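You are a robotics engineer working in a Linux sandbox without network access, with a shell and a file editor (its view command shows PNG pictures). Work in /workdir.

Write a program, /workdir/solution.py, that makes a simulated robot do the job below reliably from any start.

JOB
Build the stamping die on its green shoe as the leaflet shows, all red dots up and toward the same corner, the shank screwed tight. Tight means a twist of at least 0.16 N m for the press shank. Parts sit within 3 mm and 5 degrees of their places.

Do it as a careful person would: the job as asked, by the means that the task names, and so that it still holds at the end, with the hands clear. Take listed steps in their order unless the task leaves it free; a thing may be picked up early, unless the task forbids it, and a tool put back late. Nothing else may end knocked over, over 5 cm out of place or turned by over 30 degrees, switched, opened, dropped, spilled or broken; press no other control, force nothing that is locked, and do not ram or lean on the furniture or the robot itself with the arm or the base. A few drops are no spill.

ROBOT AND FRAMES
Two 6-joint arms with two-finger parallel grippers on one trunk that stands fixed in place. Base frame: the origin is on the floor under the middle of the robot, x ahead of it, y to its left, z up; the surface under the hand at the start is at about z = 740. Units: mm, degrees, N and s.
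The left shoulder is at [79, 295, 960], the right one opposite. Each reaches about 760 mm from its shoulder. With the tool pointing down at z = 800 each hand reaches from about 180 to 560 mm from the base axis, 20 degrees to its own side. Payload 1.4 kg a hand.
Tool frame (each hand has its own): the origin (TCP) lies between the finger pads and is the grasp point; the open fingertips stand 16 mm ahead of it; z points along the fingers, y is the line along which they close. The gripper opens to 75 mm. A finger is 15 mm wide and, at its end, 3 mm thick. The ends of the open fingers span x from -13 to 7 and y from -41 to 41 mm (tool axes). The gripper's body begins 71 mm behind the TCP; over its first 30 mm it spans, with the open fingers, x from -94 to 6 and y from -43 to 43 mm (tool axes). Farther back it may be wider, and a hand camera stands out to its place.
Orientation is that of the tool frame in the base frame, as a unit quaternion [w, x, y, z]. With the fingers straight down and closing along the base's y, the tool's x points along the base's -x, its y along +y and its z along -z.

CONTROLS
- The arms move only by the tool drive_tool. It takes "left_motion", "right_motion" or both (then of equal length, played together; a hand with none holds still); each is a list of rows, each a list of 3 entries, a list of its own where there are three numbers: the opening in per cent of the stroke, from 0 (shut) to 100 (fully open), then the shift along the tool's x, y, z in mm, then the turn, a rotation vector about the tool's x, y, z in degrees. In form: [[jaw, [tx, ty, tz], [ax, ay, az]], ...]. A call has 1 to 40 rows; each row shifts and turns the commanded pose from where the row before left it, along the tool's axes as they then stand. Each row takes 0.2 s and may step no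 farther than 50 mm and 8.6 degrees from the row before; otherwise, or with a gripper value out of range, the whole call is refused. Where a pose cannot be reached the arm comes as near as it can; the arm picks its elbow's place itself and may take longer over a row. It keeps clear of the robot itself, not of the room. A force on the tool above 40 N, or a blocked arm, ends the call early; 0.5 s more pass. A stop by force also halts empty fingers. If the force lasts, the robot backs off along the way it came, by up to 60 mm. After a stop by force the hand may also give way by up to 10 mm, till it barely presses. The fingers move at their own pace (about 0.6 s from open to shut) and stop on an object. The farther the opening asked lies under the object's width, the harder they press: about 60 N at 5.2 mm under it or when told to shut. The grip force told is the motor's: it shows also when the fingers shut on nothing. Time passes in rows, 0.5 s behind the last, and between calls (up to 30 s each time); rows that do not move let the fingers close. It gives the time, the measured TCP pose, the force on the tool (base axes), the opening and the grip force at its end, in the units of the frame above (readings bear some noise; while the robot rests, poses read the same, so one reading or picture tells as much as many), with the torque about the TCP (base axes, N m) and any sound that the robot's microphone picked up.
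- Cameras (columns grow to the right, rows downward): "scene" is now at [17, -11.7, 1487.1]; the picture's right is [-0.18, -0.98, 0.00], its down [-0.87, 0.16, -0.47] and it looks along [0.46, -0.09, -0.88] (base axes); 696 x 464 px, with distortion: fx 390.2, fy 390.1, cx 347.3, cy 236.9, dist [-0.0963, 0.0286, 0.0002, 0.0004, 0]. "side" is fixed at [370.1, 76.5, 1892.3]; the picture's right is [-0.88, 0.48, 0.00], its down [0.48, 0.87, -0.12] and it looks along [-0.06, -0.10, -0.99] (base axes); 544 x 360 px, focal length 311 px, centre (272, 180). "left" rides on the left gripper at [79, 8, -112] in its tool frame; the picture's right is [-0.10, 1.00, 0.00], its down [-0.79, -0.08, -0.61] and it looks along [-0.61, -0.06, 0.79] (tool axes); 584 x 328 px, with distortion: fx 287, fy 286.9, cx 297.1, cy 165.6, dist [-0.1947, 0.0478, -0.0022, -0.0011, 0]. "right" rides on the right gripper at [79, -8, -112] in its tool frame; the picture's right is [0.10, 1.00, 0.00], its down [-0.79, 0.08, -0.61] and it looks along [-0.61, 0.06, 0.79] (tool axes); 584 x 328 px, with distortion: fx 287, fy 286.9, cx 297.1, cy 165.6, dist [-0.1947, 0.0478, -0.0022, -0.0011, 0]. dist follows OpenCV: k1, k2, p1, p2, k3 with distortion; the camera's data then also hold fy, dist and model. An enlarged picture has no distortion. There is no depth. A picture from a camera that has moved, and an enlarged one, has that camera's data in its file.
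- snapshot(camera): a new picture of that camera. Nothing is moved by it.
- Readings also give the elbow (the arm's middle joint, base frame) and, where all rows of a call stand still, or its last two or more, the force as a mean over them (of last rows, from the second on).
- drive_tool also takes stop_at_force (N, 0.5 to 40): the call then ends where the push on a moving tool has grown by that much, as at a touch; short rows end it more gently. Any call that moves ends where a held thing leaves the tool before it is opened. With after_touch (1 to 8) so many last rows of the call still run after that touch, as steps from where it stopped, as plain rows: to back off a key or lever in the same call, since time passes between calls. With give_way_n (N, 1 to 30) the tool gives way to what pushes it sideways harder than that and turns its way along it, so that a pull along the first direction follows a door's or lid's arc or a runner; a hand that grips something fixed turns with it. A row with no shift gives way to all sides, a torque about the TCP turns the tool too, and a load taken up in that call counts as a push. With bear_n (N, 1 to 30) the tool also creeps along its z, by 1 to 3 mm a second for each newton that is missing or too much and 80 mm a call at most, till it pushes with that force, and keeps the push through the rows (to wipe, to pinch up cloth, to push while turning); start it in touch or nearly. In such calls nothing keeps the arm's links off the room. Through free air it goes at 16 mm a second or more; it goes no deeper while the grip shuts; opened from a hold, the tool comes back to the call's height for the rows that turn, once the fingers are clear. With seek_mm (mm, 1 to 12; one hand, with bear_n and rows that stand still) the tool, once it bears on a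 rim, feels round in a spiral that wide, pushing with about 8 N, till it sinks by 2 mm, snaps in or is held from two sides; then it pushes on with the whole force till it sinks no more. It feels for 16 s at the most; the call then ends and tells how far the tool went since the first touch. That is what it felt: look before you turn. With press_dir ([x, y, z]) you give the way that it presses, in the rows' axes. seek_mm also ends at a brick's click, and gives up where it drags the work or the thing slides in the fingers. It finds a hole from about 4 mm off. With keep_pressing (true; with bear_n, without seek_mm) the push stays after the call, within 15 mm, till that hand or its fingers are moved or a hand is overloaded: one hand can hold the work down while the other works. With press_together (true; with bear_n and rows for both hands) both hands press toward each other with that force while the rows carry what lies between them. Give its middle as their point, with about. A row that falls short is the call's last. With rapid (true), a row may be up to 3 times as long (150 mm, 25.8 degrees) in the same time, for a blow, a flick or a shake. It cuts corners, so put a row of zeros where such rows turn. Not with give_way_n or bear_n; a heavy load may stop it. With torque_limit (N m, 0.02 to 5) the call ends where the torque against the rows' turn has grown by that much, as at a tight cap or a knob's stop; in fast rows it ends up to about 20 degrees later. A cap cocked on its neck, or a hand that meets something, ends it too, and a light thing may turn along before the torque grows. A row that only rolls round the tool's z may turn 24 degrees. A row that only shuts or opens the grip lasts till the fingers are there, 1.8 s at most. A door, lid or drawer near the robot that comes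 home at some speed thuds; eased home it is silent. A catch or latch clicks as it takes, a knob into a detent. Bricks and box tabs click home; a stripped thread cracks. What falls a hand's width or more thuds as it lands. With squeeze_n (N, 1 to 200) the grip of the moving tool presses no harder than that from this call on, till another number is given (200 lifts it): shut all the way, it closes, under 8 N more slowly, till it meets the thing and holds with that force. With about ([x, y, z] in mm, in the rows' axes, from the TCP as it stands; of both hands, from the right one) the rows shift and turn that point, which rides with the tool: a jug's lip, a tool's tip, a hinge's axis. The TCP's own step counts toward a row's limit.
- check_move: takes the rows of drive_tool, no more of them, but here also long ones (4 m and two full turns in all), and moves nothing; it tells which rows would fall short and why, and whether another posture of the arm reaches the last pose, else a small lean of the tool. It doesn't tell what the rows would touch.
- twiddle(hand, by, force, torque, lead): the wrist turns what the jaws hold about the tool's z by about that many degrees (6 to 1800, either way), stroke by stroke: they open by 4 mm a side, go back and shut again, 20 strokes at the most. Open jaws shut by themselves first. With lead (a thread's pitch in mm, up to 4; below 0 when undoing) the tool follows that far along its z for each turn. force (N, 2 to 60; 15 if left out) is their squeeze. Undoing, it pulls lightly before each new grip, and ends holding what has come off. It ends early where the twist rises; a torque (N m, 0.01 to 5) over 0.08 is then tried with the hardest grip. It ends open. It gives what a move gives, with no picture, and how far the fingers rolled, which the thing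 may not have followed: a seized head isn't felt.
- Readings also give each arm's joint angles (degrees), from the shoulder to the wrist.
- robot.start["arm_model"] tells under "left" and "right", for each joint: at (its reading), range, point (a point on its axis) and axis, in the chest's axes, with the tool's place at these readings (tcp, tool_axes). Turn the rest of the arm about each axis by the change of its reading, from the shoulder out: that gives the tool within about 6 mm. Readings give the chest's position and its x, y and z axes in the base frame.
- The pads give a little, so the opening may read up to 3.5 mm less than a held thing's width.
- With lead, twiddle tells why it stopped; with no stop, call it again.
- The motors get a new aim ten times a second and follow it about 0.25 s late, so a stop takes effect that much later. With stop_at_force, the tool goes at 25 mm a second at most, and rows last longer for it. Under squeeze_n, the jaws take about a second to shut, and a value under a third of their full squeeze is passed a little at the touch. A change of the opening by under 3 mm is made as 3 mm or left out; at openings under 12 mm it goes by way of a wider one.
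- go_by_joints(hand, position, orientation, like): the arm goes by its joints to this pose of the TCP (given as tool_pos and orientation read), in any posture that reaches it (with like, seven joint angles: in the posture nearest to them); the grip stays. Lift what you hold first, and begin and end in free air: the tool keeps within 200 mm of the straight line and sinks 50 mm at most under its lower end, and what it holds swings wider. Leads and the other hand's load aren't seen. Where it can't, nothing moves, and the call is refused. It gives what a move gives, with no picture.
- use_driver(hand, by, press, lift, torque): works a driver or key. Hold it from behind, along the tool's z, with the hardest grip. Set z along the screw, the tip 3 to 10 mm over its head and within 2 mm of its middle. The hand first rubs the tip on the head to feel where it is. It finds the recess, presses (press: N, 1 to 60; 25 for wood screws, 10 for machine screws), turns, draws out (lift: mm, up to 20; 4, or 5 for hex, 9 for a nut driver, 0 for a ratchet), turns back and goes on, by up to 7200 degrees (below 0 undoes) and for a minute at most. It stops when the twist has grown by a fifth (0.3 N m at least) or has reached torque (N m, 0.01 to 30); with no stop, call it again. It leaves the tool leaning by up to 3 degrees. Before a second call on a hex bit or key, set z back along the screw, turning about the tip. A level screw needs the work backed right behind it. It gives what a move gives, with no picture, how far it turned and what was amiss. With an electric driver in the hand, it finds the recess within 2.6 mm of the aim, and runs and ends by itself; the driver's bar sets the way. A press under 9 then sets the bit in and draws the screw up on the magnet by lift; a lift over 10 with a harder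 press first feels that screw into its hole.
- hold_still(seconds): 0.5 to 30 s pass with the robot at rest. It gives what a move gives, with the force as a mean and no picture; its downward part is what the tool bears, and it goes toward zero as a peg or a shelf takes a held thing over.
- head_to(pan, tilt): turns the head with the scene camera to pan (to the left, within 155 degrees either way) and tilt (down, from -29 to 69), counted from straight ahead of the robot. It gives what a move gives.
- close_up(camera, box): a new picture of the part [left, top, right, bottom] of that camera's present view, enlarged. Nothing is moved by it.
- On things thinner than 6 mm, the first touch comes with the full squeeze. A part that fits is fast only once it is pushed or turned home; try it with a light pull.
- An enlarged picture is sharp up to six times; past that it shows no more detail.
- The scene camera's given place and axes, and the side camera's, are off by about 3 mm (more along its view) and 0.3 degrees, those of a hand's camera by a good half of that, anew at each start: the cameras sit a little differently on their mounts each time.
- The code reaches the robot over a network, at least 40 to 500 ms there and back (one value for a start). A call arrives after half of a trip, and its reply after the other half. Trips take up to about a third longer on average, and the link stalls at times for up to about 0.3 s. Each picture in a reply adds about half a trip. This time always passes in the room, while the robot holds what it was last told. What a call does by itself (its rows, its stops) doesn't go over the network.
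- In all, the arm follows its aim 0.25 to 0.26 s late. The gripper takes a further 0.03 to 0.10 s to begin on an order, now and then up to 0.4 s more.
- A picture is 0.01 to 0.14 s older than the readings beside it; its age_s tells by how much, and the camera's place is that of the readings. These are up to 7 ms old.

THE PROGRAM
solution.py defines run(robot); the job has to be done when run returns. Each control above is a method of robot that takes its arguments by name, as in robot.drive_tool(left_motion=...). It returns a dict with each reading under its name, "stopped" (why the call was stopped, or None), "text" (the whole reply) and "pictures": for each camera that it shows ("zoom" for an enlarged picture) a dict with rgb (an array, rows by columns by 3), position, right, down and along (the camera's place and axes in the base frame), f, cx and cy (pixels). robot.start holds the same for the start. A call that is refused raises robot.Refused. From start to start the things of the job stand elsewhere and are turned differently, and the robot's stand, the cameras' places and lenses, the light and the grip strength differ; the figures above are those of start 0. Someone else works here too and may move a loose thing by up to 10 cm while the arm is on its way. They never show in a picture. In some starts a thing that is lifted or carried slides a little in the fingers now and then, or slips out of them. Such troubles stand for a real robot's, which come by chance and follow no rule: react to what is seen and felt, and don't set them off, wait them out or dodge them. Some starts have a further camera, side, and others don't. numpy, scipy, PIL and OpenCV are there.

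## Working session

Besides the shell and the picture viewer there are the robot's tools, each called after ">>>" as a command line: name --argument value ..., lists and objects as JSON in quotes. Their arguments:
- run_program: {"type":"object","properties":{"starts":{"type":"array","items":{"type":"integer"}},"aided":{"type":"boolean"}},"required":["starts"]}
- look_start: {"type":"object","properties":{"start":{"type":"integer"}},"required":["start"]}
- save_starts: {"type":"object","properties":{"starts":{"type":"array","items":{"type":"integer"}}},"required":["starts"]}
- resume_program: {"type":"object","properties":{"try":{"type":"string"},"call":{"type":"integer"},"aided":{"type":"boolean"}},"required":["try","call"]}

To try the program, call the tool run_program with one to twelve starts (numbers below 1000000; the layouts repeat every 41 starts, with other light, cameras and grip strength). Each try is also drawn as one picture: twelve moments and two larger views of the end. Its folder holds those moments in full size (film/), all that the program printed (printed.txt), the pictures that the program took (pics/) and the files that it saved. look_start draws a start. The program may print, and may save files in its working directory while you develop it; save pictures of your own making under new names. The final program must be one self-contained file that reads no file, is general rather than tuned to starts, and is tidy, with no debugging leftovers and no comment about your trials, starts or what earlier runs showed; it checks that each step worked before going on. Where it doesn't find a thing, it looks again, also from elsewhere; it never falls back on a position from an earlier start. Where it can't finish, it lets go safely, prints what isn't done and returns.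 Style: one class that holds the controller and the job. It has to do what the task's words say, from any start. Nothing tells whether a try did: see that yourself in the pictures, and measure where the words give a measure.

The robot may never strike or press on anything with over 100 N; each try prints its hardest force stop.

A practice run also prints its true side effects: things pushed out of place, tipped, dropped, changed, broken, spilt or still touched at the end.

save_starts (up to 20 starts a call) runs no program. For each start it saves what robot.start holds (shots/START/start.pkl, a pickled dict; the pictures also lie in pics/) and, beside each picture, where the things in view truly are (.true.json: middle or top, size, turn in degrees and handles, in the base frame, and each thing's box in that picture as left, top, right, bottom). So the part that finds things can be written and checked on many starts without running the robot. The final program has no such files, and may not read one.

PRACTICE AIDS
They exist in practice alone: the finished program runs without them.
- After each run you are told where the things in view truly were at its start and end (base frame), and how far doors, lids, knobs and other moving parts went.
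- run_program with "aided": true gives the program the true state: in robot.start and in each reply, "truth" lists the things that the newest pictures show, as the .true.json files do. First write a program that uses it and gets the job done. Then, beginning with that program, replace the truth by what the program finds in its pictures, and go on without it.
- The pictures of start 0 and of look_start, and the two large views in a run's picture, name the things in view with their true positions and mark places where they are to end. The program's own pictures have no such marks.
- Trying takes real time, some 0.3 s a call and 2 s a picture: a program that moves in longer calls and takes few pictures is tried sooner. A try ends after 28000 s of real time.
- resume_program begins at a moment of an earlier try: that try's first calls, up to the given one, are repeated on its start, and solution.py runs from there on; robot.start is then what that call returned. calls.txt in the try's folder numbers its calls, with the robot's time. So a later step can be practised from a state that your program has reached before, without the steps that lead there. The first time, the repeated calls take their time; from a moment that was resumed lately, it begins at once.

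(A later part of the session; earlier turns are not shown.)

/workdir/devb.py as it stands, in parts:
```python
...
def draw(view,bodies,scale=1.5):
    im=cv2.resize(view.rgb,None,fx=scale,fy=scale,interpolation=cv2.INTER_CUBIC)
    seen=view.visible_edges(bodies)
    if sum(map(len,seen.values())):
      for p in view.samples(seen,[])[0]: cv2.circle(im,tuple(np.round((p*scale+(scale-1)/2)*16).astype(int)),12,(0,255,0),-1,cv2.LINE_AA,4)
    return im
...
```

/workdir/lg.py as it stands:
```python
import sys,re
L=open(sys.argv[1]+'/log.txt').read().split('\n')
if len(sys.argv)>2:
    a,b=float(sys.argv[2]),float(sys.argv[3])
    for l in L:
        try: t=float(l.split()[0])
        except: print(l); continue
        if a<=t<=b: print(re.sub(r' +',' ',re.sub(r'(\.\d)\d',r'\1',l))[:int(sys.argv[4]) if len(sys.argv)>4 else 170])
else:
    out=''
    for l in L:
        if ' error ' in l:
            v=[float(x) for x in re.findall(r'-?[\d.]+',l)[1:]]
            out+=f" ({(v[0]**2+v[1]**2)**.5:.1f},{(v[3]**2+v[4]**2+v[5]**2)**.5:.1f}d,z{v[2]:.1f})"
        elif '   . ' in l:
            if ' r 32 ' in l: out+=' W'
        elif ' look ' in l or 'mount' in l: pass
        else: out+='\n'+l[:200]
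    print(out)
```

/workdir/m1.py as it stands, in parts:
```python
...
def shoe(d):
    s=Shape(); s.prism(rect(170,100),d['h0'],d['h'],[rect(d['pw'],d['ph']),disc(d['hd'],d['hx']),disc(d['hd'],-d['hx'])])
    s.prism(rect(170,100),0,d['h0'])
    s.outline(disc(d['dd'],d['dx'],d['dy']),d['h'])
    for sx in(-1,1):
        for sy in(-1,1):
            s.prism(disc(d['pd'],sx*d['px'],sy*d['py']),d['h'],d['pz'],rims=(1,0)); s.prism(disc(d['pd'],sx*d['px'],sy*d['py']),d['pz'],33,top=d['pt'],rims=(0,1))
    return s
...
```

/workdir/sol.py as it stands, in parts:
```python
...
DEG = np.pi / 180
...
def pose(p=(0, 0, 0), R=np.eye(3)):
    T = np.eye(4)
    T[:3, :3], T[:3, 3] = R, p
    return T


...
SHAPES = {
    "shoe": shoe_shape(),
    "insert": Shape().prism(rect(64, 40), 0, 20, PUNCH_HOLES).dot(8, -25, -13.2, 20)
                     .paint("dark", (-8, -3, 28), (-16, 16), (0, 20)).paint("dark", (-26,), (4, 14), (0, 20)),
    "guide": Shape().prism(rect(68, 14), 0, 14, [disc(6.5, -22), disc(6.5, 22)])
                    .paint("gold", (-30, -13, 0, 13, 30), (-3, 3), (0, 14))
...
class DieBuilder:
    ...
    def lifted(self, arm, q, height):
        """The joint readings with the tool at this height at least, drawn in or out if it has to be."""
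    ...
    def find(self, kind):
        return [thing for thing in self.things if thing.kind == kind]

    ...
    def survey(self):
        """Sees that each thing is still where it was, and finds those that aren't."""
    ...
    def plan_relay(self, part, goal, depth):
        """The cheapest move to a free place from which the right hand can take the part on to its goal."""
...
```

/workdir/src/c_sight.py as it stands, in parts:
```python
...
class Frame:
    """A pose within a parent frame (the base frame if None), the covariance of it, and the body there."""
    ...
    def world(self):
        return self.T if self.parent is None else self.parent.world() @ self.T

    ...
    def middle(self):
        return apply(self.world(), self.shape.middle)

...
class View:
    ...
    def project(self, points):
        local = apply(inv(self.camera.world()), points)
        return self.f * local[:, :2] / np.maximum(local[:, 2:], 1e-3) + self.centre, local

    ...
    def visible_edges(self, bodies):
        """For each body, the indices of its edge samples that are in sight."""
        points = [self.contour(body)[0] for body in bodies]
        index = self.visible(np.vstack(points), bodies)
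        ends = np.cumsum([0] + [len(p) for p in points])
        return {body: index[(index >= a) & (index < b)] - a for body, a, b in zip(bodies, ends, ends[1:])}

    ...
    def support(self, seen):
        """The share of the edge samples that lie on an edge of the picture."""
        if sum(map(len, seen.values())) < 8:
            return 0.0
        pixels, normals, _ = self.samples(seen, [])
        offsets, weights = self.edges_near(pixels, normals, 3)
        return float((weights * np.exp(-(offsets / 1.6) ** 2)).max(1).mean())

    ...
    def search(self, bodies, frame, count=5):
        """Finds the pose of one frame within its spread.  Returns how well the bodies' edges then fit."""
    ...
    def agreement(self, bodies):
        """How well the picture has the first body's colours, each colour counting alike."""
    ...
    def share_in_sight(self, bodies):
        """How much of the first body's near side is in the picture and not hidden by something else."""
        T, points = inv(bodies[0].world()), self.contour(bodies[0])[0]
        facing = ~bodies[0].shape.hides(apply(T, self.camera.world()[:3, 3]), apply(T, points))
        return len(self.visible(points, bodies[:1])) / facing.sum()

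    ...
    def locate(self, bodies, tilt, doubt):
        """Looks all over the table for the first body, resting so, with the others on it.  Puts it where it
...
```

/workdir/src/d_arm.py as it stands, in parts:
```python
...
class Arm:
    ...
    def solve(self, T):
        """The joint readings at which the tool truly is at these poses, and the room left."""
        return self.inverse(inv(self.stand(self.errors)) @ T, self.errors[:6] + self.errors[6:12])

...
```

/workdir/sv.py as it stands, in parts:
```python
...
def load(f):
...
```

```bash
cd /workdir && cat src/d_arm.py; ls runs | tail -20; ls runs/017_start10 | head -100 | tr '\n' ' '; python lg.py runs/017_start10 150 190 200
```

```text
# ------------------------------------------------------------------------------------ arm

def turns(axis, angles):
    return Rotation.from_rotvec(np.multiply.outer(angles, axis)).as_matrix()


class Arm:
    """Kinematics of one arm, and an estimate of how its true pose differs from its readings.

    Joint angles are counted about base z, three times y, then z and x of the level arm.  The errors are
    a fixed offset and a changing slack for each joint, and a shift and a tilt of the arm's base.
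    """

    UPPER, FORE, WRIST, SHOULDER = 264.0, np.array([245.0, 60.0]), 74.0, 20.0
    TCP = np.array([44.0, 0.0, 166.3])      # from the crossing of the last two axes, in tool axes
    TOOL = rot(Y * 90 * DEG)
    SLACK = np.array([0.2, 0.2, 0.25, 0.4, 0.4, 0.4]) * DEG

    def __init__(self, name, start):
        model = start["arm_model"][name]
        self.name, self.side = name, 1 if name == "left" else -1
        self.base = np.add(start["chest position"], np.multiply(model["point"][0], [1, 1, 0]))
        sign = -self.side * np.array([1, -self.side, -self.side, -self.side, -1, 1])
        ranges = np.delete(model["range"], 2, axis=0) - np.array([0, 0, 90, 0, 90, 0])[:, None]
        self.limits = np.sort(sign[:, None] * ranges, axis=1) * DEG
        self.errors = np.zeros(18)
        self.cov = np.diag(np.r_[np.full(6, 2.2 * DEG), self.SLACK, np.full(3, 9.0), np.full(3, 0.6 * DEG)] ** 2)
        self.tool = Frame(np.eye(4))
        self.camera = Frame(None, self.tool, spread(1.7, 0.02))
        self.fingers = Frame(np.eye(4), self.tool)
        self.q = self.aim = self.held = self.origin = None
        self.looks = 0
        self.gap = self.jaw = self.width = 75.0

    def joints_at(self, q):
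        """Shoulder, elbow, wrist pitch joint and wrist crossing for n x 6 joint angles: n x 4 x 3."""
        pitch = np.cumsum(q[:, 1:4], axis=1)
        c, s = np.cos(pitch).T, np.sin(pitch).T
        out = np.cumsum([self.SHOULDER + 0 * c[0], self.UPPER * s[0], self.FORE @ [c[1], s[1]], self.WRIST * c[2]], 0).T
        up = np.cumsum([0 * c[0], self.UPPER * c[0], self.FORE @ [-s[1], c[1]], -self.WRIST * s[2]], 0).T
        return self.base + np.stack([out * np.cos(q[:, :1]), out * np.sin(q[:, :1]), up], -1)

    def forward(self, q):
        many = np.atleast_2d(q)
        T = np.tile(np.eye(4), (len(many), 1, 1))
        T[:, :3, :3] = (turns(Z, many[:, 0]) @ turns(Y, many[:, 1:4].sum(1)) @ turns(Z, many[:, 4])
                        @ turns(X, many[:, 5]) @ self.TOOL)
        T[:, :3, 3] = self.joints_at(many)[:, 3] + T[:, :3, :3] @ self.TCP
        return T if np.ndim(q) == 2 else T[0]

    def inverse(self, T, offsets=0):
        """Joint readings for tool poses, and the room in degrees that is left to the nearest joint limit."""
        many = T.reshape(-1, 4, 4)
        wrist = many[:, :3, 3] - many[:, :3, :3] @ self.TCP - self.base
        swing = np.arctan2(wrist[:, 1], wrist[:, 0])
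        M = turns(Z, -swing) @ many[:, :3, :3] @ self.TOOL.T
        pitch = np.arctan2(-M[:, 2, 0], M[:, 0, 0])
        out = np.hypot(wrist[:, 0], wrist[:, 1]) - self.SHOULDER - self.WRIST * np.cos(pitch)
        up = wrist[:, 2] + self.WRIST * np.sin(pitch)
        span, fore = np.hypot(out, up), norm(self.FORE)
        cosine = (span ** 2 - self.UPPER ** 2 - fore ** 2) / (2 * self.UPPER * fore)
        bend = np.arccos(np.clip(cosine, -1, 1))
        shoulder = np.arctan2(out, up) - np.arctan2(fore * np.sin(bend), self.UPPER + fore * np.cos(bend))
        elbow = bend - np.arctan2(*self.FORE)
        q = np.c_[swing, shoulder, elbow, pitch - shoulder - elbow, np.arcsin(np.clip(M[:, 1, 0], -1, 1)),
                  np.arctan2(-M[:, 1, 2], M[:, 1, 1])] - offsets
        room = np.minimum(q - self.limits[:, 0], self.limits[:, 1] - q).min(1) / DEG
        stretch = np.minimum(bend, q[:, 2] + np.arctan2(*self.FORE)) / DEG
        room = np.minimum(room, (stretch - 12) / 2 - 50 * np.maximum(cosine - 1, 0))
        return (q, room) if T.ndim == 3 else (q[0], room[0])

    def stand(self, errors):
        return moved(pose(self.base), errors[12:]) @ pose(-self.base)

    def placed(self, q, errors=None):
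        """Where the tool truly is at these joint readings."""
        errors = self.errors if errors is None else errors
        return self.stand(errors) @ self.forward(q + errors[:6] + errors[6:12])

    def solve(self, T):
        """The joint readings at which the tool truly is at these poses, and the room left."""
        return self.inverse(inv(self.stand(self.errors)) @ T, self.errors[:6] + self.errors[6:12])

    def read(self, reply):
        w, *v = reply[self.name + "_orientation"]
        self.q = self.inverse(pose(reply[self.name + "_tool_pos"], Rotation.from_quat([*v, w]).as_matrix()))[0]
        self.gap = reply[self.name + "_finger_gap"]
        self.tool.T = self.placed(self.q)

    def expect(self):
        """Forgets part of the slack before a new look, and gives the tool its pose and covariance."""
        keep = np.r_[np.ones(6), np.full(6, 0.5), np.ones(6)]
        self.errors = self.errors * keep
        self.cov = self.cov * np.outer(keep, keep) + np.diag((1 - keep ** 2) * np.tile(self.SLACK, 3) ** 2)
        self.tool.T = self.placed(self.q)
        self.flow = np.array([offset(self.tool.T, self.placed(self.q, self.errors + step)) * 1e5
                              for step in np.eye(18) * 1e-5]).T
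        self.tool.cov = self.flow @ self.cov @ self.flow.T + spread(0.1, 0.01)

    def learn(self, cov):
        """Takes in that the tool has been seen at its frame's pose, with this covariance."""
        self.looks += 1
        gain = self.cov @ self.flow.T @ np.linalg.inv(self.tool.cov)
        for _ in range(3):
            self.errors = self.errors + gain @ offset(self.placed(self.q), self.tool.T)
        self.cov = self.cov - gain @ (self.tool.cov - cov) @ gain.T

009_start7
010_start7
011_start10
011_start3
012_start10
012_start18
012_start7
013_start7
014_start7
015_start54
016_start137
016_start175
016_start213
016_start262
016_start289
016_start346
016_start47
016_start85
017_start10
017_start54
calls.txt film film.png log.txt look001.jpg look001.pkl look002.jpg look002.pkl look003.jpg look003.pkl look004.jpg look004.pkl look005.jpg look005.pkl look006.jpg look006.pkl look007.jpg look007.pkl look008.jpg look008.pkl look009.jpg look009.pkl look010.jpg look010.pkl look011.jpg look011.pkl look012.jpg look012.pkl look013.jpg look013.pkl look014.jpg look014.pkl look015.jpg look015.pkl look016.jpg look016.pkl look017.jpg look017.pkl look018.jpg look018.pkl look019.jpg look019.pkl look020.jpg look020.pkl look021.jpg look021.pkl look022.jpg look022.pkl look023.jpg look023.pkl look024.jpg look024.pkl look025.jpg look025.pkl look026.jpg look026.pkl look027.jpg look027.pkl look028.jpg look028.pkl look029.jpg look029.pkl look030.jpg look030.pkl look031.jpg look031.pkl look032.jpg look032.pkl look033.jpg look033.pkl look034.jpg look034.pkl look035.jpg look035.pkl look036.jpg look036.pkl look037.jpg look037.pkl look038.jpg look038.pkl look039.jpg look039.pkl look040.jpg look040.pkl look041.jpg look041.pkl look042.jpg look042.pkl look043.jpg look043.pkl look044.jpg look044.pkl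 look045.jpg look045.pkl look046.jpg look046.pkl look047.jpg look047.pkl look048.jpg look048.pkl  150.9 . r 1 miss [0.3 0.1 1.7 | 0.6 -0.0 -0.5] F [-0.9, 0.1, 0.2] Tz 0.0 gap 74.9 0.0 
 152.9 . r 6 miss [-0.6 0.2 -3.0 | -0.1 0.2 0.1] F [0.5, 0.0, -1.0] Tz 0.0 gap 74.9 0.1 
 152.9 look 32 guide [0.8 1. 0.8 0.7 ] f 529 rel [0.5 -0.7 -1.5 | 0.1 -0.2 -0.0]
 152.9 error [0.4 0.0 -0.7 | 0.5 -0.1 -0.3]
 152.9 MARK pillar 94
 152.9 plan pillar 0.2 None
 158.3 . r 14 miss [0.5 1.1 2.8 | -0.3 0.1 0.1] F [-0.9, -0.3, 0.5] Tz 0.0 gap 74.9 0.0 
 158.3 look 33 pillar [0.8 1. 0.7 0.3] f 410 rel [-1.3 -2.3 0.2 | -0.8 0.1 -0.5]
 160.5 . r 4 miss [0.0 -0.1 -1.1 | 0.2 -0.1 -0.0] F [0.1, 0.4, 0.6] Tz 0.0 gap 28.5 0.1 
 160.5 look 34 pillar [0.8 1. 0.7 0.3] f 390 rel [-0.6 -0.2 -0.1 | -0.1 0.0 0.0]
 164.3 . r 8 miss [-0.2 -0.7 0.6 | 0.2 -0.2 -0.1] F [0.5, 0.4, 0.5] Tz 0.0 gap 28.5 0.0 
 164.3 look 35 pillar [0.8 1. 0.7 0.4] f 265 rel [0.0 -0.2 0.0 | -0.1 -0.0 0.1]
 166.1 . r 1 miss [-0.1 -0.8 0.0 | 0.2 0.1 -0.1] F [-2.3, -0.2, 0.8] Tz 0.0 gap 14.8 58.8 
 168.3 . r 7 miss [0.9 1.0 -2.9 | 0.0 0.3 0.1] F [0.4, 0.3, -1.8] Tz -0.0 gap 15.2 58.8 
 174.2 . r 25 miss [-5.7 14.3 11.4 | 4.2 0.9 0.6] F [-2.9, 3.0, 15.3] Tz -0.0 gap 15.2 58.8 
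 174.2 look 36 shoe [0.8 0.3 0.8 0.9] f 398 rel [-1.4 2.5 3.2 | 1.1 0.3 0.3] held [-4.5 -0.1 -0.8 | -1.1 2.4 0.0]
 176.8 . r 6 miss [7.1 -17.6 -9.4 | -4.7 -1.8 -0.5] F [-1.2, -1.8, 0.1] Tz 0.0 gap 15.2 58.6 
 176.8 look 37 shoe [0.8 0.4 0.8 0.9] f 352 rel [3.0 1.9 -2.5 | 0.2 -0.4 -0.3] held [2.8 0.1 2.9 | 0.3 5.3 -0.0]
 176.8 error [12.1 -24.3 6.8 | -0.0 -0.3 -0.9]
 179.5 . r 6 miss [-0.9 -0.6 -2.3 | 0.1 0.2 0.0] F [-0.5, -0.7, -1.8] Tz 0.0 gap 15.2 59.0 
 179.5 look 38 shoe [0.8 0.3 0.8 0.9] f 414 rel [1.2 -0.2 0.1 | 0.0 0.0 -0.1] held [3.7 0.4 -0.0 | 0.2 8.3 -0.0]
 179.5 error [-1.7 2.0 18.2 | 8.1 2.8 -0.2]
 181.7 . r 4 miss [-1.3 1.9 1.1 | 0.3 0.3 -0.3] F [-1.7, -1.6, -1.1] Tz 0.0 gap 15.2 59.2 
 181.7 look 39 shoe [0.8 0.4 0.8 0.9 ] f 384 rel [-0.8 0.5 -0.1 | 0.2 0.1 0.1] held [1.7 0.2 -1.9 | -0.0 4.3 0.0]
 181.7 error [-1.7 5.8 23.1 | 4.7 1.3 -0.2]
 183.8 . r 3 miss [-0.5 0.8 -0.7 | 0.1 0.0 0.1] F [0.8, 1.1, -1.4] Tz 0.0 gap 15.2 59.3 
 183.8 look 40 shoe [0.8 0.5 0.8 0.8 ] f 364 rel [0.0 0.0 -0.5 | -0.0 -0.1 -0.0] held [2.9 0.4 -2.5 | 0.2 4.5 -0.1]
 183.8 error [-1.0 4.5 21.0 | 4.3 1.6 0.1]
 186.4 . r 6 miss [1.3 -0.3 0.4 | 0.5 0.4 0.2] F [-1.5, -2.3, -1.8] Tz 0.0 gap 15.2 59.2 
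 188.4 . r 6 miss [1.3 -0.9 0.5 | 0.3 0.5 0.2] F [0.2, -1.0, -2.0] Tz 0.0 gap 15.2 59.3 
 188.4 look 41 shoe [0.8 0.5 0.8 0.8 ] f 349 rel [-0.3 0.0 0.3 | 0.1 -0.0 0.0] held [0.0 -0.1 0.1 | 0.1 -0.0 -0.0]
 188.4 error [0.7 -0.1 -2.4 | 0.2 0.5 0.2]
```

```bash
cd /workdir && cat > mont.py <<'E'
import sys,cv2,numpy as np
# mont.py out cols width files...
out,cols,w=sys.argv[1],int(sys.argv[2]),int(sys.argv[3])
ims=[]
for f in sys.argv[4:]:
    im=cv2.imread(f); im=cv2.resize(im,(w,int(w*im.shape[0]/im.shape[1])),interpolation=cv2.INTER_AREA)
    cv2.putText(im,f.split('/')[-1][:-4],(4,16),0,0.55,(0,0,255),1,cv2.LINE_AA); ims.append(im)
h=max(i.shape[0] for i in ims); ims=[np.pad(i,((0,h-i.shape[0]),(0,0),(0,0))) for i in ims]
while len(ims)%cols: ims.append(0*ims[0])
cv2.imwrite(out,np.vstack([np.hstack(ims[k:k+cols]) for k in range(0,len(ims),cols)]))
E
python mont.py v/m.jpg 2 640 runs/017_start10/look03{4,5,6,7}.jpg; ls runs/017_start10/film runs/017_start10/state*; sed -n 95,104p runs/017_start10/calls.txt | cut -c1-200
```

```text
runs/017_start10/state118.pkl
runs/017_start10/state142.pkl
runs/017_start10/state21.pkl
runs/017_start10/state53.pkl
runs/017_start10/state73.pkl
runs/017_start10/state94.pkl

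runs/017_start10/film:
00_0s.png
01_30s.png
02_51s.png
03_75s.png
04_92s.png
05_111s.png
06_138s.png
07_168s.png
08_203s.png
09_238s.png
10_289s.png
11_337s.png
95 158.3 s drive_tool
96 158.6 s close_up
97 160.5 s drive_tool
98 160.8 s close_up
99 164.3 s drive_tool
100 164.6 s close_up
101 166.1 s drive_tool
102 168.3 s drive_tool
103 174.2 s drive_tool
104 174.5 s close_up
```

View /workdir/v/m.jpg

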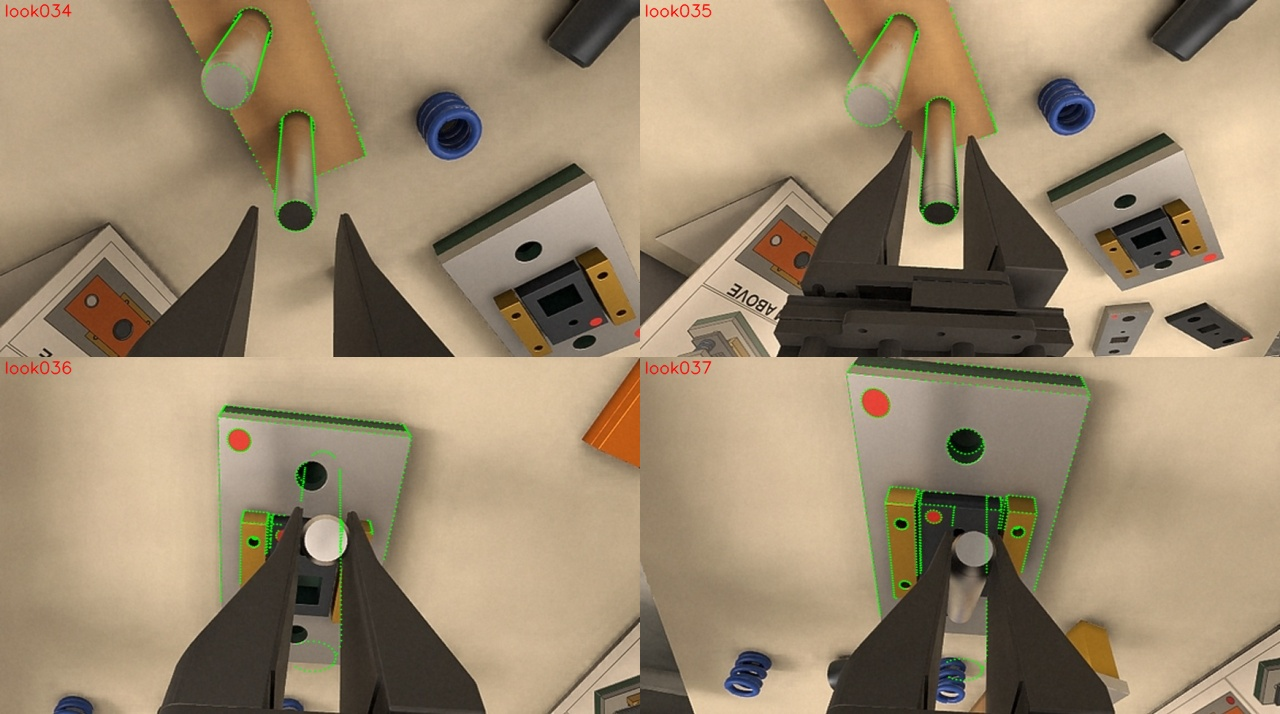

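View /workdir/runs/017_start10/film/07_168s.png

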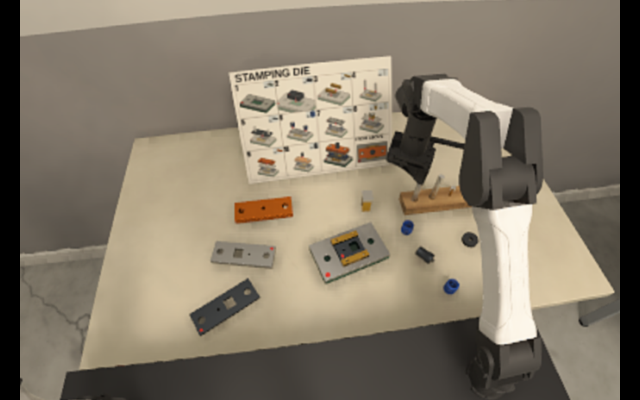

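```bash
cd /workdir && python -c "
import cv2
im=cv2.imread('runs/017_start10/film/07_168s.png'); print(im.shape)
cv2.imwrite('v/m.jpg',cv2.resize(im[110:240,360:500],None,fx=6,fy=6,interpolation=cv2.INTER_CUBIC))"; ls runs/017_start10 | grep -v look; cat runs/017_start10/printed.txt | head
```

```text
(400, 640, 3)
calls.txt
film
film.png
log.txt
pics
printed.txt
solution.py
state118.pkl
state142.pkl
state21.pkl
state53.pkl
state73.pkl
state94.pkl
SETBACK the stripper doesn't go down
```

View /workdir/v/m.jpg

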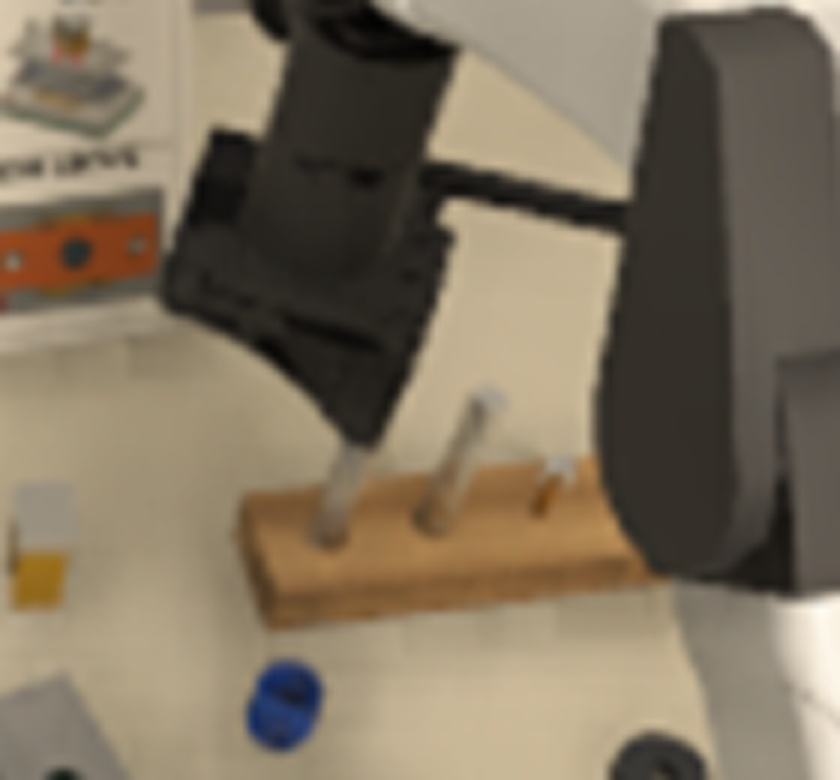

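```bash
cd /workdir && cp solution.py wrap_dev.py && cat > solution.py <<'E'
def run(robot):
    robot.snapshot(camera='right')
    for k in range(2):
        r=robot.drive_tool(right_motion=[[0,[0,0,-8],[0,0,0]]]*5)
        print(r['right_tool_pos'],r['right_finger_gap'],r['right_wrist_force'])
        robot.snapshot(camera='right')
E
```

```text
(no output)
```

>>> resume_program --try "017_start10" --call 102

```text
start 10: the program ran to its end; ended at 173 s after 5 calls; force stops 0; side effects: sd pillar0 is still touched; picture: runs/018_start10/film.png
truly, at the start (base frame, mm): die shoe middle [387.0, -126.0, 756.0], turned -75.0 degrees; die insert middle [259.0, -221.0, 750.0], turned -174.0 degrees; guide pillar middle [506.0, -324.0, 802.0], turned -90.0 degrees; strip guide middle [502.0, -111.0, 747.0], turned 49.0 degrees; die spring middle [432.0, -286.0, 756.0], turned 64.0 degrees; guide pillar middle [506.0, -374.0, 802.0], turned -90.0 degrees; strip guide middle [387.0, 12.0, 747.0], turned 160.0 degrees; die spring middle [263.0, -343.0, 756.0], turned -23.0 degrees; stripper plate middle [293.0, 174.0, 744.0], turned -62.0 degrees; punch plate middle [417.0, 131.0, 746.0], turned 77.0 degrees; round punch middle [506.0, -424.0, 775.0], turned -90.0 degrees; square punch middle [517.0, -196.0, 769.0], turned 84.0 degrees; top plate middle [542.0, 75.0, 749.0], turned 90.0 degrees; press shank middle [350.0, -310.0, 753.0], turned 91.0 degrees; shank rest middle [380.0, -440.0, 745.0], turned -90.0 degrees; tool block middle [506.0, -399.0, 755.0], turned -90.0 degrees
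truly, at the end (base frame, mm): die shoe middle [387.0, -126.0, 756.0], turned -75.0 degrees; die insert middle [387.0, -127.0, 764.0], turned -75.0 degrees; guide pillar middle [506.0, -324.0, 888.0], turned -86.0 degrees; strip guide middle [415.0, -119.0, 771.0], turned 105.0 degrees; die spring middle [432.0, -286.0, 756.0], turned 64.0 degrees; guide pillar middle [506.0, -374.0, 802.0], turned -90.0 degrees; strip guide middle [359.0, -134.0, 771.0], turned 105.0 degrees; die spring middle [263.0, -343.0, 756.0], turned -23.0 degrees; stripper plate middle [293.0, 174.0, 744.0], turned -62.0 degrees; punch plate middle [417.0, 131.0, 746.0], turned 77.0 degrees; round punch middle [506.0, -424.0, 775.0], turned -90.0 degrees; square punch middle [517.0, -196.0, 769.0], turned 84.0 degrees; top plate middle [542.0, 75.0, 749.0], turned 90.0 degrees; press shank middle [350.0, -310.0, 753.0], turned 91.0 degrees; tool block middle [506.0, -399.0, 755.0], turned -90.0 degrees; shank rest middle [380.0, -440.0, 745.0], turned -90.0 degrees
[507.5, -324.4, 898.6] 15.2 [-2.2, 0.4, -2.1]
[507.1, -323.6, 938.6] 15.2 [-3.1, 0.3, -2.6]
```

```bash
cd /workdir && ls runs/018_start10/pics | tail; python mont.py v/m.jpg 3 520 $(ls runs/018_start10/pics/*right.png | tail -3)
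```

```text
126_right.json
126_right.png
128_right.json
128_right.png
130_right.json
130_right.png
```

View /workdir/v/m.jpg

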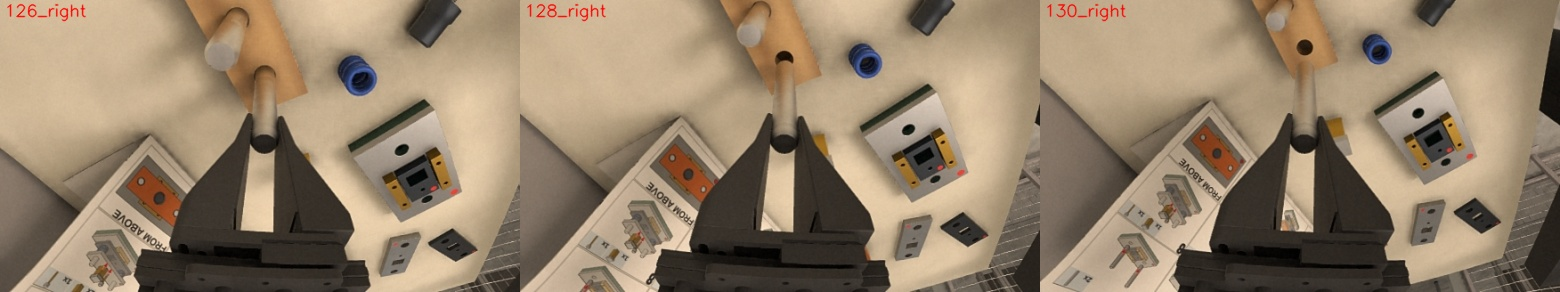

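```bash
cd /workdir && python lg.py runs/017_start54 0 400 260 | grep -v ' seek ' | tail -22; grep ' seek ' runs/017_start54/log.txt | head -30 | cut -c1-80; for r in runs/012_start10 runs/012_start18 runs/012_start7 runs/014_start7; do grep held $r/log.txt | awk '{print $4,$5,$6}' | tr -d '[' | awk '{printf "%s ", $NF}' ; echo; done
```

```text
 7.0 . r 18 miss [2.2 1.1 0.3 | -0.0 0.2 -0.1] F [0.8, -2.8, -0.2] Tz -0.0 gap 75.0 0.1 
 11.9 . l 20 miss [0.5 -0.8 -0.7 | -0.0 0.1 0.3] F [0.7, 1.5, 1.0] Tz -0.0 gap 75.0 0.1 
 32.5 . r 26 miss [-4.1 1.8 2.3 | 0.1 -0.5 -0.1] F [-1.2, -0.3, 0.0] Tz 0.0 gap 75.0 0.0 
 32.5 look 1 block [0.7 1. 0.7 0.9] f 288 rel [-1.3 5.4 -1.0 | -2.7 0.7 1.8]
 36.1 . r 10 miss [0.8 0.1 -0.4 | 0.1 0.3 0.1] F [0.7, 0.3, 0.1] Tz 0.0 gap 75.0 0.0 
 36.1 look 2 shoe [0.7 1. 0.7 0.9] f 404 rel [-0.5 6.3 -0.6 | -0.1 -0.9 1.0]
 44.9 . r 36 miss [0.8 -2.3 -0.6 | -0.3 0.1 0.3] F [1.0, 0.6, 1.5] Tz 0.0 gap 75.0 0.1 
 44.9 look 3 spring [0.8 1. 0.8 0.9] f 716 rel [-2.3 2.2 -2.8 | -0.7 -0.6 -0.0]
 44.9 MARK insert 21
 44.9 plan insert inf (np.float64(34.6684604982887), 'left', array([ 231.4, -177.7, 760. ]))
 51.4 . r 16 miss [-1.8 2.0 -1.1 | 0.3 -0.0 -0.4] F [0.3, 0.6, 0.0] Tz -0.0 gap 75.0 0.0 
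 58.3 . l 30 miss [-2.5 1.1 1.3 | 0.0 -0.3 -0.0] F [0.2, -0.4, 0.8] Tz 0.0 gap 75.0 0.0 
 58.3 look 4 stripper [0.7 1. 0.7 0.9 ] f 291 rel [-0.4 6.3 6.5 | 1.1 3.3 0.8]
 62.0 . l 11 miss [-0.1 -0.8 -1.7 | 0.2 0.0 -0.0] F [-0.4, -0.5, -0.5] Tz -0.0 gap 75.0 0.0 
 62.0 look 5 top plate [0.8 1. 0.8 1. ] f 386 rel [-3.0 4.5 -3.0 | -2.5 -0.3 0.3]
 66.2 . l 29 miss [142.0 218.5 272.7 | 17.4 -16.5 54.4] F [-1.0, 1.2, -1.2] Tz 0.0 gap 75.0 0.1 left hand out of reach, approached as far as the arm can: row 12 (row 12: joint 4 at its end (1 is at the shoulder); short by 12.0 mm and 4.0 degrees)
 66.2 SETBACK the arm can't get there
 66.2 real 58.6

  11.9 seek leaflet 0.90 [660.03 -35.45 867.6 ]
  11.9 seek block 0.79 [ 467.53 -323.44  755.  ]
  11.9 seek shoe 0.82 [ 456.61 -103.04  756.5 ]
  11.9 seek top plate 0.90 [451.01 142.48 749.  ]
  11.9 seek punch plate 0.71 [227.72  66.88 746.  ]
  11.9 seek stripper 0.91 [233.75 287.83 744.  ]
  11.9 seek insert 0.65 [ 212.23 -158.13  750.  ]
  11.9 seek square punch 0.71 [ 648.22 -315.85  769.5 ]
  11.9 seek guide 0.94 [352.53  45.4  747.  ]
  11.9 seek guide 0.90 [ 329.41 -203.16  747.  ]
  11.9 seek spring 0.89 [ 296.19 -109.63  756.  ]
  11.9 seek spring 0.41 [ 186.31 -254.75  756.  ]
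  11.9 seek rest 0.91 [ 335.89 -389.37  745.  ]
  11.9 seek shank 0.63 [ 538.63 -495.6   753.75]
  44.9 seek spring 0.84 [ 180.81 -252.27  756.  ]
0.84] 0.8 0.82] 0.82] 0.83] 0.94] 0.9 0.91] 0.9 0.9 0.87] 0.88] 0.89] 0.91] 0.85] 0.75] 0.73] 0.76] 0.81] 0.68] 0.7 0.93] 0.91] 0.85] 0.8 0.75] 0.77] 0.82] 0.8 0.69] 0.91] 0.9 0.9 0.88] 0.81] 0.78 0.82 0.88] 0.79 0.88 0.85 0.8 0.89] 0.88] 0.88] 0.87] 0.92] 

0.8 0.84] 0.82] 0.86] 0.92] 0.88] 0.89] 0.89] 0.91] 0.86] 0.88] 0.87] 0.9 0.83] 0.7 0.75] 0.77] 0.79] 0.83] 
```

```bash
cd /workdir && cat sv.py | head -50; ls runs/017_start54/pics | head -60 | tr '\n' ' '; cat t1.py; ls runs/015_start54 | tr '\n' ' '; ls shots | tr '\n' ' '
```

```text
from devb import *
import glob
RUNS=sorted(glob.glob('runs/01[56]_start*/survey.pkl'))
def load(f):
    d=pickle.load(open(f,'rb')); rgb,T=d['scene']
    c=(1050,700) if rgb.shape[1]==2100 else (950,750)
    seen={(t['name'],tuple(t['centre'])):t for t in d['truth']}
    mount=Frame(np.eye(4),kind='mount')
    v=View(dict(rgb=rgb,f=1000,cx=c[0],cy=c[1]),Frame(T),[mount])
    hands=[]
    for p,pic,C,Tl,gap in d['hand']:
        fi=Frame(Tl); fi.shape=hand_shape(gap)
        hands.append(View(pic,Frame(C),[mount,fi]))
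    return v,hands,list(seen.values())
000_left.json 000_left.png 000_right.json 000_right.png 000_scene.json 000_scene.png 000_side.json 000_side.png 001_zoom.json 001_zoom.png 002_zoom.json 002_zoom.png 007_zoom.json 007_zoom.png 009_zoom.json 009_zoom.png 010_zoom.json 010_zoom.png 011_zoom.json 011_zoom.png 012_zoom.json 012_zoom.png 013_zoom.json 013_zoom.png 014_zoom.json 014_zoom.png 015_zoom.json 015_zoom.png 016_zoom.json 016_zoom.png 019_zoom.json 019_zoom.png 021_zoom.json 021_zoom.png 024_zoom.json 024_zoom.png 025_zoom.json 025_zoom.png 030_zoom.json 030_zoom.png 032_zoom.json 032_zoom.png from off import *
import json,glob,sys
class R: pass
def world(n):
    r=R(); r.start=pickle.load(open(f'shots/{n}/start.pkl','rb')); b=DieBuilder(r); seen={}
    for f in glob.glob(f'shots/{n}/pics/*.true.json'):
        for t in json.load(open(f))['things']: seen[(t['name'],tuple(t['centre']))]=t
    b.things=[Frame(true_pose(t),cov=ON_TABLE,kind=KIND[t['name']]) for t in seen.values() if t['name']!='leaflet']
    b.table=ConvexHull(np.vstack([t.corners()[:,:2] for t in b.things])).equations
    return b
def tilt(p): return np.degrees(np.arccos(-(p.goal@p.grip)[2,2]))
if __name__=='__main__':
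  for n in map(int,sys.argv[1:]):
    b=world(n); shoe=b.find('shoe')[0]; out=[]; t=time.time()
    for kind,aim,place,depth in STEPS[:-1]+[('shank','rest',(0,0,3),7)]:
        if not b.find(aim): out.append('none'); continue
        host=b.find(aim)[0]; goal=host.world()@pose(place); txt=''
        for it in range(3):
            P=[b.plan(b.right,p,p.T,goal,depth) for p in b.find(kind) if p.parent is not shoe]
            p=min(P,key=lambda p:p.cost)
            r=b.plan_relay(p.part,goal,depth) if p.cost>3 else None
            if r and r.cost+1.5<p.cost: txt+=f'{r.arm.name[0].upper()}{r.cost-0:.1f}>'; p.part.T=r.goal
            else: break
        out.append(txt+(f'{p.cost:.1f}/{tilt(p):.0f}'+('*' if kind=='guide' and p.width<20 else '') if p.cost<99 else '--'))
        p.part.T=p.part.seat=inv(shoe.T)@goal; p.part.parent=shoe
    print(f'{n:2d}',*out,f'{time.time()-t:.0f}s',flush=True)
calls.txt film film.png log.txt pics printed.txt solution.py survey.pkl 0 1 10 11 12 13 14 15 16 17 18 19 2 3 4 5 6 7 8 9 
```

```bash
cd /workdir && cat > t2.py <<'E'
from devb import *
import json
before,pic=pickle.load(open('runs/017_start54/look005.pkl','rb'))
things,arms,arm,subject,focus=pickle.loads(before)
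st=pickle.load(open('runs/017_start54/state21.pkl','rb'))
print(arm.name,arm.limits/DEG,arm.q/DEG)
print(st['right'].limits/DEG)
s=pickle.load(open('shots/13/start.pkl','rb')); print(s['arm_model']['left']['range'],s['arm_model']['right']['range'])
ins=[t for t in things if t.kind=='insert'][0]; print(ins.T)
b=DieBuilder.__new__(DieBuilder); b.__dict__.update(st)
for t in b.things: t.shape=SHAPES[t.kind]
part=b.find('insert')[0]; goal=b.shoe.world()@pose((0,0,14))
r=b.plan_relay(part,goal,10); print(r.cost,r.arm.name)
b.left.errors=arm.errors; b.left.q=arm.q
T=r.start@r.grip; print(T)
q=b.left.solve(T); print(q[0]/DEG,q[1])
for h in range(780,1080,25):
    print(h,b.lifted(b.left,q[0],h)/DEG,b.lifted(b.left,arm.q,h)/DEG)
E
python t2.py; python mont.py v/m.jpg 1 696 runs/017_start54/pics/016_zoom.png runs/017_start54/pics/012_zoom.png
```

```text
left [[-173.  148.]
 [ -88.  118.]
 [ -88.   85.]
 [ -88.   88.]
 [ -88.   88.]
 [-118.  118.]] [-20.12  34.6  -13.74  72.04  -1.94  39.83]
[[-148.  173.]
 [ -88.  118.]
 [ -88.   85.]
 [ -88.   88.]
 [ -88.   88.]
 [-118.  118.]]
[[-148.0, 173.0], [-88.0, 118.0], [0.0, 0.0], [2.0, 175.0], [-88.0, 88.0], [2.0, 178.0], [-118.0, 118.0]] [[-148.0, 173.0], [-88.0, 118.0], [0.0, 0.0], [2.0, 175.0], [-88.0, 88.0], [2.0, 178.0], [-118.0, 118.0]]
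[[   0.44   -0.9    -0.    212.23]
 [  -0.9    -0.44   -0.   -158.13]
 [   0.      0.     -1.    760.  ]
 [   0.      0.      0.      1.  ]]
34.65684604982887 left
[[   0.63    0.44   -0.63  220.47]
 [   0.31   -0.9    -0.31 -154.06]
 [  -0.71    0.     -0.71  757.19]
 [   0.      0.      0.      1.  ]]
[-59.11  62.16 -21.89  56.37 -46.99  96.21] 20.879068535650323
780 [-59.1   59.72 -22.68  59.62 -46.99  96.22] [-20.12  34.6  -13.74  72.04  -1.94  39.83]
805 [-59.1   57.4  -24.22  63.48 -46.99  96.23] [-20.12  34.6  -13.74  72.04  -1.94  39.83]
830 [-59.09  55.49 -26.5   67.68 -46.99  96.25] [-20.12  34.6  -13.74  72.04  -1.94  39.83]
855 [-59.08  54.05 -29.6   72.24 -46.99  96.26] [-20.12  34.6  -13.74  72.04  -1.94  39.83]
880 [-59.07  53.15 -33.67  77.21 -46.98  96.27] [-20.12  34.6  -13.74  72.04  -1.94  39.83]
905 [-59.06  52.95 -38.99  82.74 -46.98  96.28] [-20.12  34.6  -13.74  72.04  -1.94  39.83]
930 [-58.7   48.29 -36.29  85.06 -46.96  96.8 ] [-20.11  34.36 -16.72  75.26  -1.94  39.84]
955 [-57.48  35.91 -21.04  83.41 -46.85  98.51] [-20.1   34.44 -22.53  80.98  -1.94  39.85]
980 [-56.15  26.55 -12.38  85.42 -46.71 100.37] [-20.21  31.03 -22.95  84.81  -1.94  39.74]
1005 [-56.14  27.   -18.74  88.   -46.71 100.39] [-20.62  20.45 -13.45  85.9   -1.94  39.33]
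1030 [-56.13  28.21 -26.3   88.   -46.71 100.4 ] [-21.09  12.08  -8.53  88.    -1.94  38.86]
1055 [-56.12  30.48 -35.68  88.   -46.71 100.42] [-21.07  13.66 -16.34  88.    -1.94  38.88]
```

View /workdir/v/m.jpg

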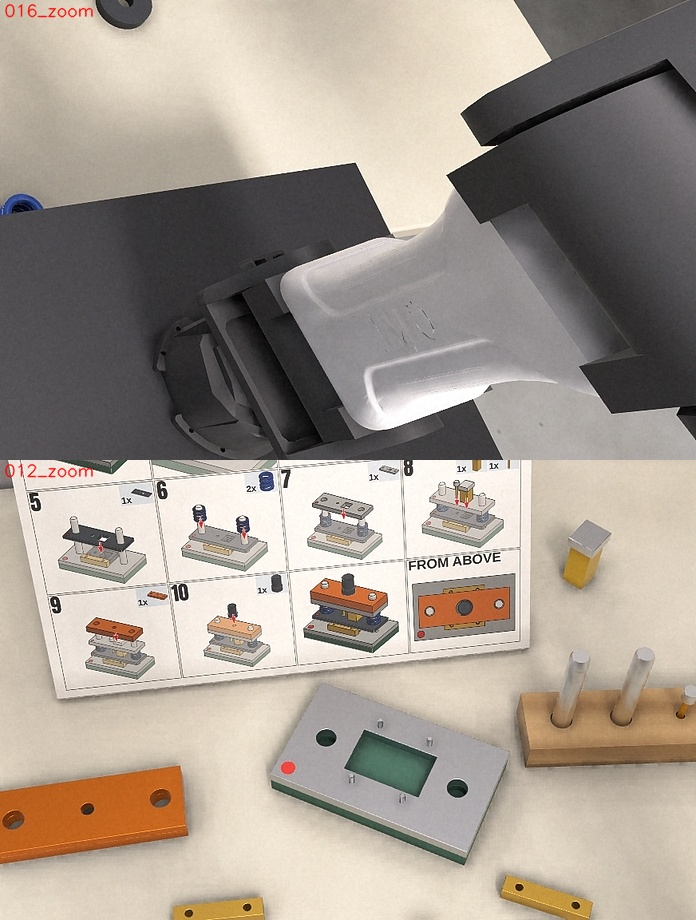

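```bash
cd /workdir && cat > sc.py <<'E'
import sys,re,collections,numpy as np
H=collections.defaultdict(list);O=collections.defaultdict(list);A=collections.defaultdict(list);S=collections.defaultdict(list)
for r in sys.argv[1:]:
    cur=None
    for l in open(r+'/log.txt'):
        m=re.search(r'(plan|MARK) ([a-z ]+?) [\di]',l)
        if m: cur=m.group(2)
        m=re.search(r'look \d+ ([a-z ]+) \[([^\]]*)\]',l)
        if m:
            v=[float(x) for x in m.group(2).split()]
            if 'held' in l: H[cur].append(v[1])
            S[m.group(1)].append(v[0])
            if len(v)>2: O[m.group(1)].append(v[2])
            if len(v)>3: A[m.group(1)].append(v[3])
for n,D in (('held',H),('support',S),('own',O),('agree',A)):
    print(n)
    for k,v in D.items(): print('  ',k,len(v),np.percentile(v,[0,5,25,50,100]).round(2))
E
python sc.py runs/012_start10 runs/012_start18 runs/012_start7 runs/014_start7 runs/013_start7 runs/011_start3 runs/011_start10
```

```text
held
   insert 22 [0.71 0.72 0.76 0.82 0.86]
   guide 40 [0.85 0.86 0.88 0.89 0.94]
   pillar 39 [0.67 0.68 0.74 0.77 0.9 ]
   stripper 7 [0.85 0.86 0.89 0.91 0.93]
   spring 15 [0.69 0.7  0.74 0.78 0.82]
   punch plate 9 [0.87 0.87 0.9  0.9  0.92]
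   round punch 11 [0.78 0.78 0.8  0.84 0.91]
   square punch 5 [0.82 0.83 0.87 0.88 0.91]
   top plate 5 [0.87 0.87 0.88 0.88 0.92]
support
   shoe 170 [0.   0.72 0.79 0.83 0.92]
   insert 16 [0.11 0.61 0.81 0.82 0.88]
   guide 41 [0.75 0.75 0.78 0.8  0.92]
   pillar 34 [0.76 0.77 0.8  0.83 0.89]
   stripper 7 [0.81 0.83 0.89 0.9  0.91]
   spring 16 [0.72 0.73 0.74 0.77 0.8 ]
   punch plate 15 [0.78 0.79 0.82 0.87 0.91]
   round punch 9 [0.76 0.77 0.82 0.84 0.88]
   square punch 4 [0.81 0.81 0.82 0.84 0.88]
   top plate 10 [0.86 0.86 0.87 0.88 0.91]
   shank 1 [0.26 0.26 0.26 0.26 0.26]
own
agree
```

```bash
cd /workdir && cat > t2.py <<'E'
from sv import *
v,hands,truth=load('runs/015_start54/survey.pkl')
t=[t for t in truth if t['name']=='die insert'][0]; print(t['centre'],t['yaw'])
b=Frame(np.eye(4),kind='insert'); ims=[]
for tilt in WAYS['insert'][:2]:
    s=v.locate([b],tilt,0); print(s,b.middle(),np.degrees(np.arctan2(b.T[1,0],b.T[0,0])),v.share_in_sight([b]),v.agreement([b]),v.support(v.visible_edges([b])))
    c=v.project(b.middle()[None])[0][0].astype(int)*4
    ims.append(draw(v,[b],4)[c[1]-250:c[1]+250,c[0]-300:c[0]+300])
cv2.imwrite('v/m.jpg',np.hstack(ims)[...,::-1])
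E
python t2.py
```

```text
[206.0, -158.0, 750.0] -64.0
0.7023797715531533 [ 211.24 -156.75  750.  ] -63.81947339678995 0.7658862876254181 0.7168967781643949 0.8429050120041554
0.7301610889352399 [ 211.22 -156.75  750.  ] -63.792024859977445 0.7950530035335689 0.7254035009261133 0.8455741672098585
```

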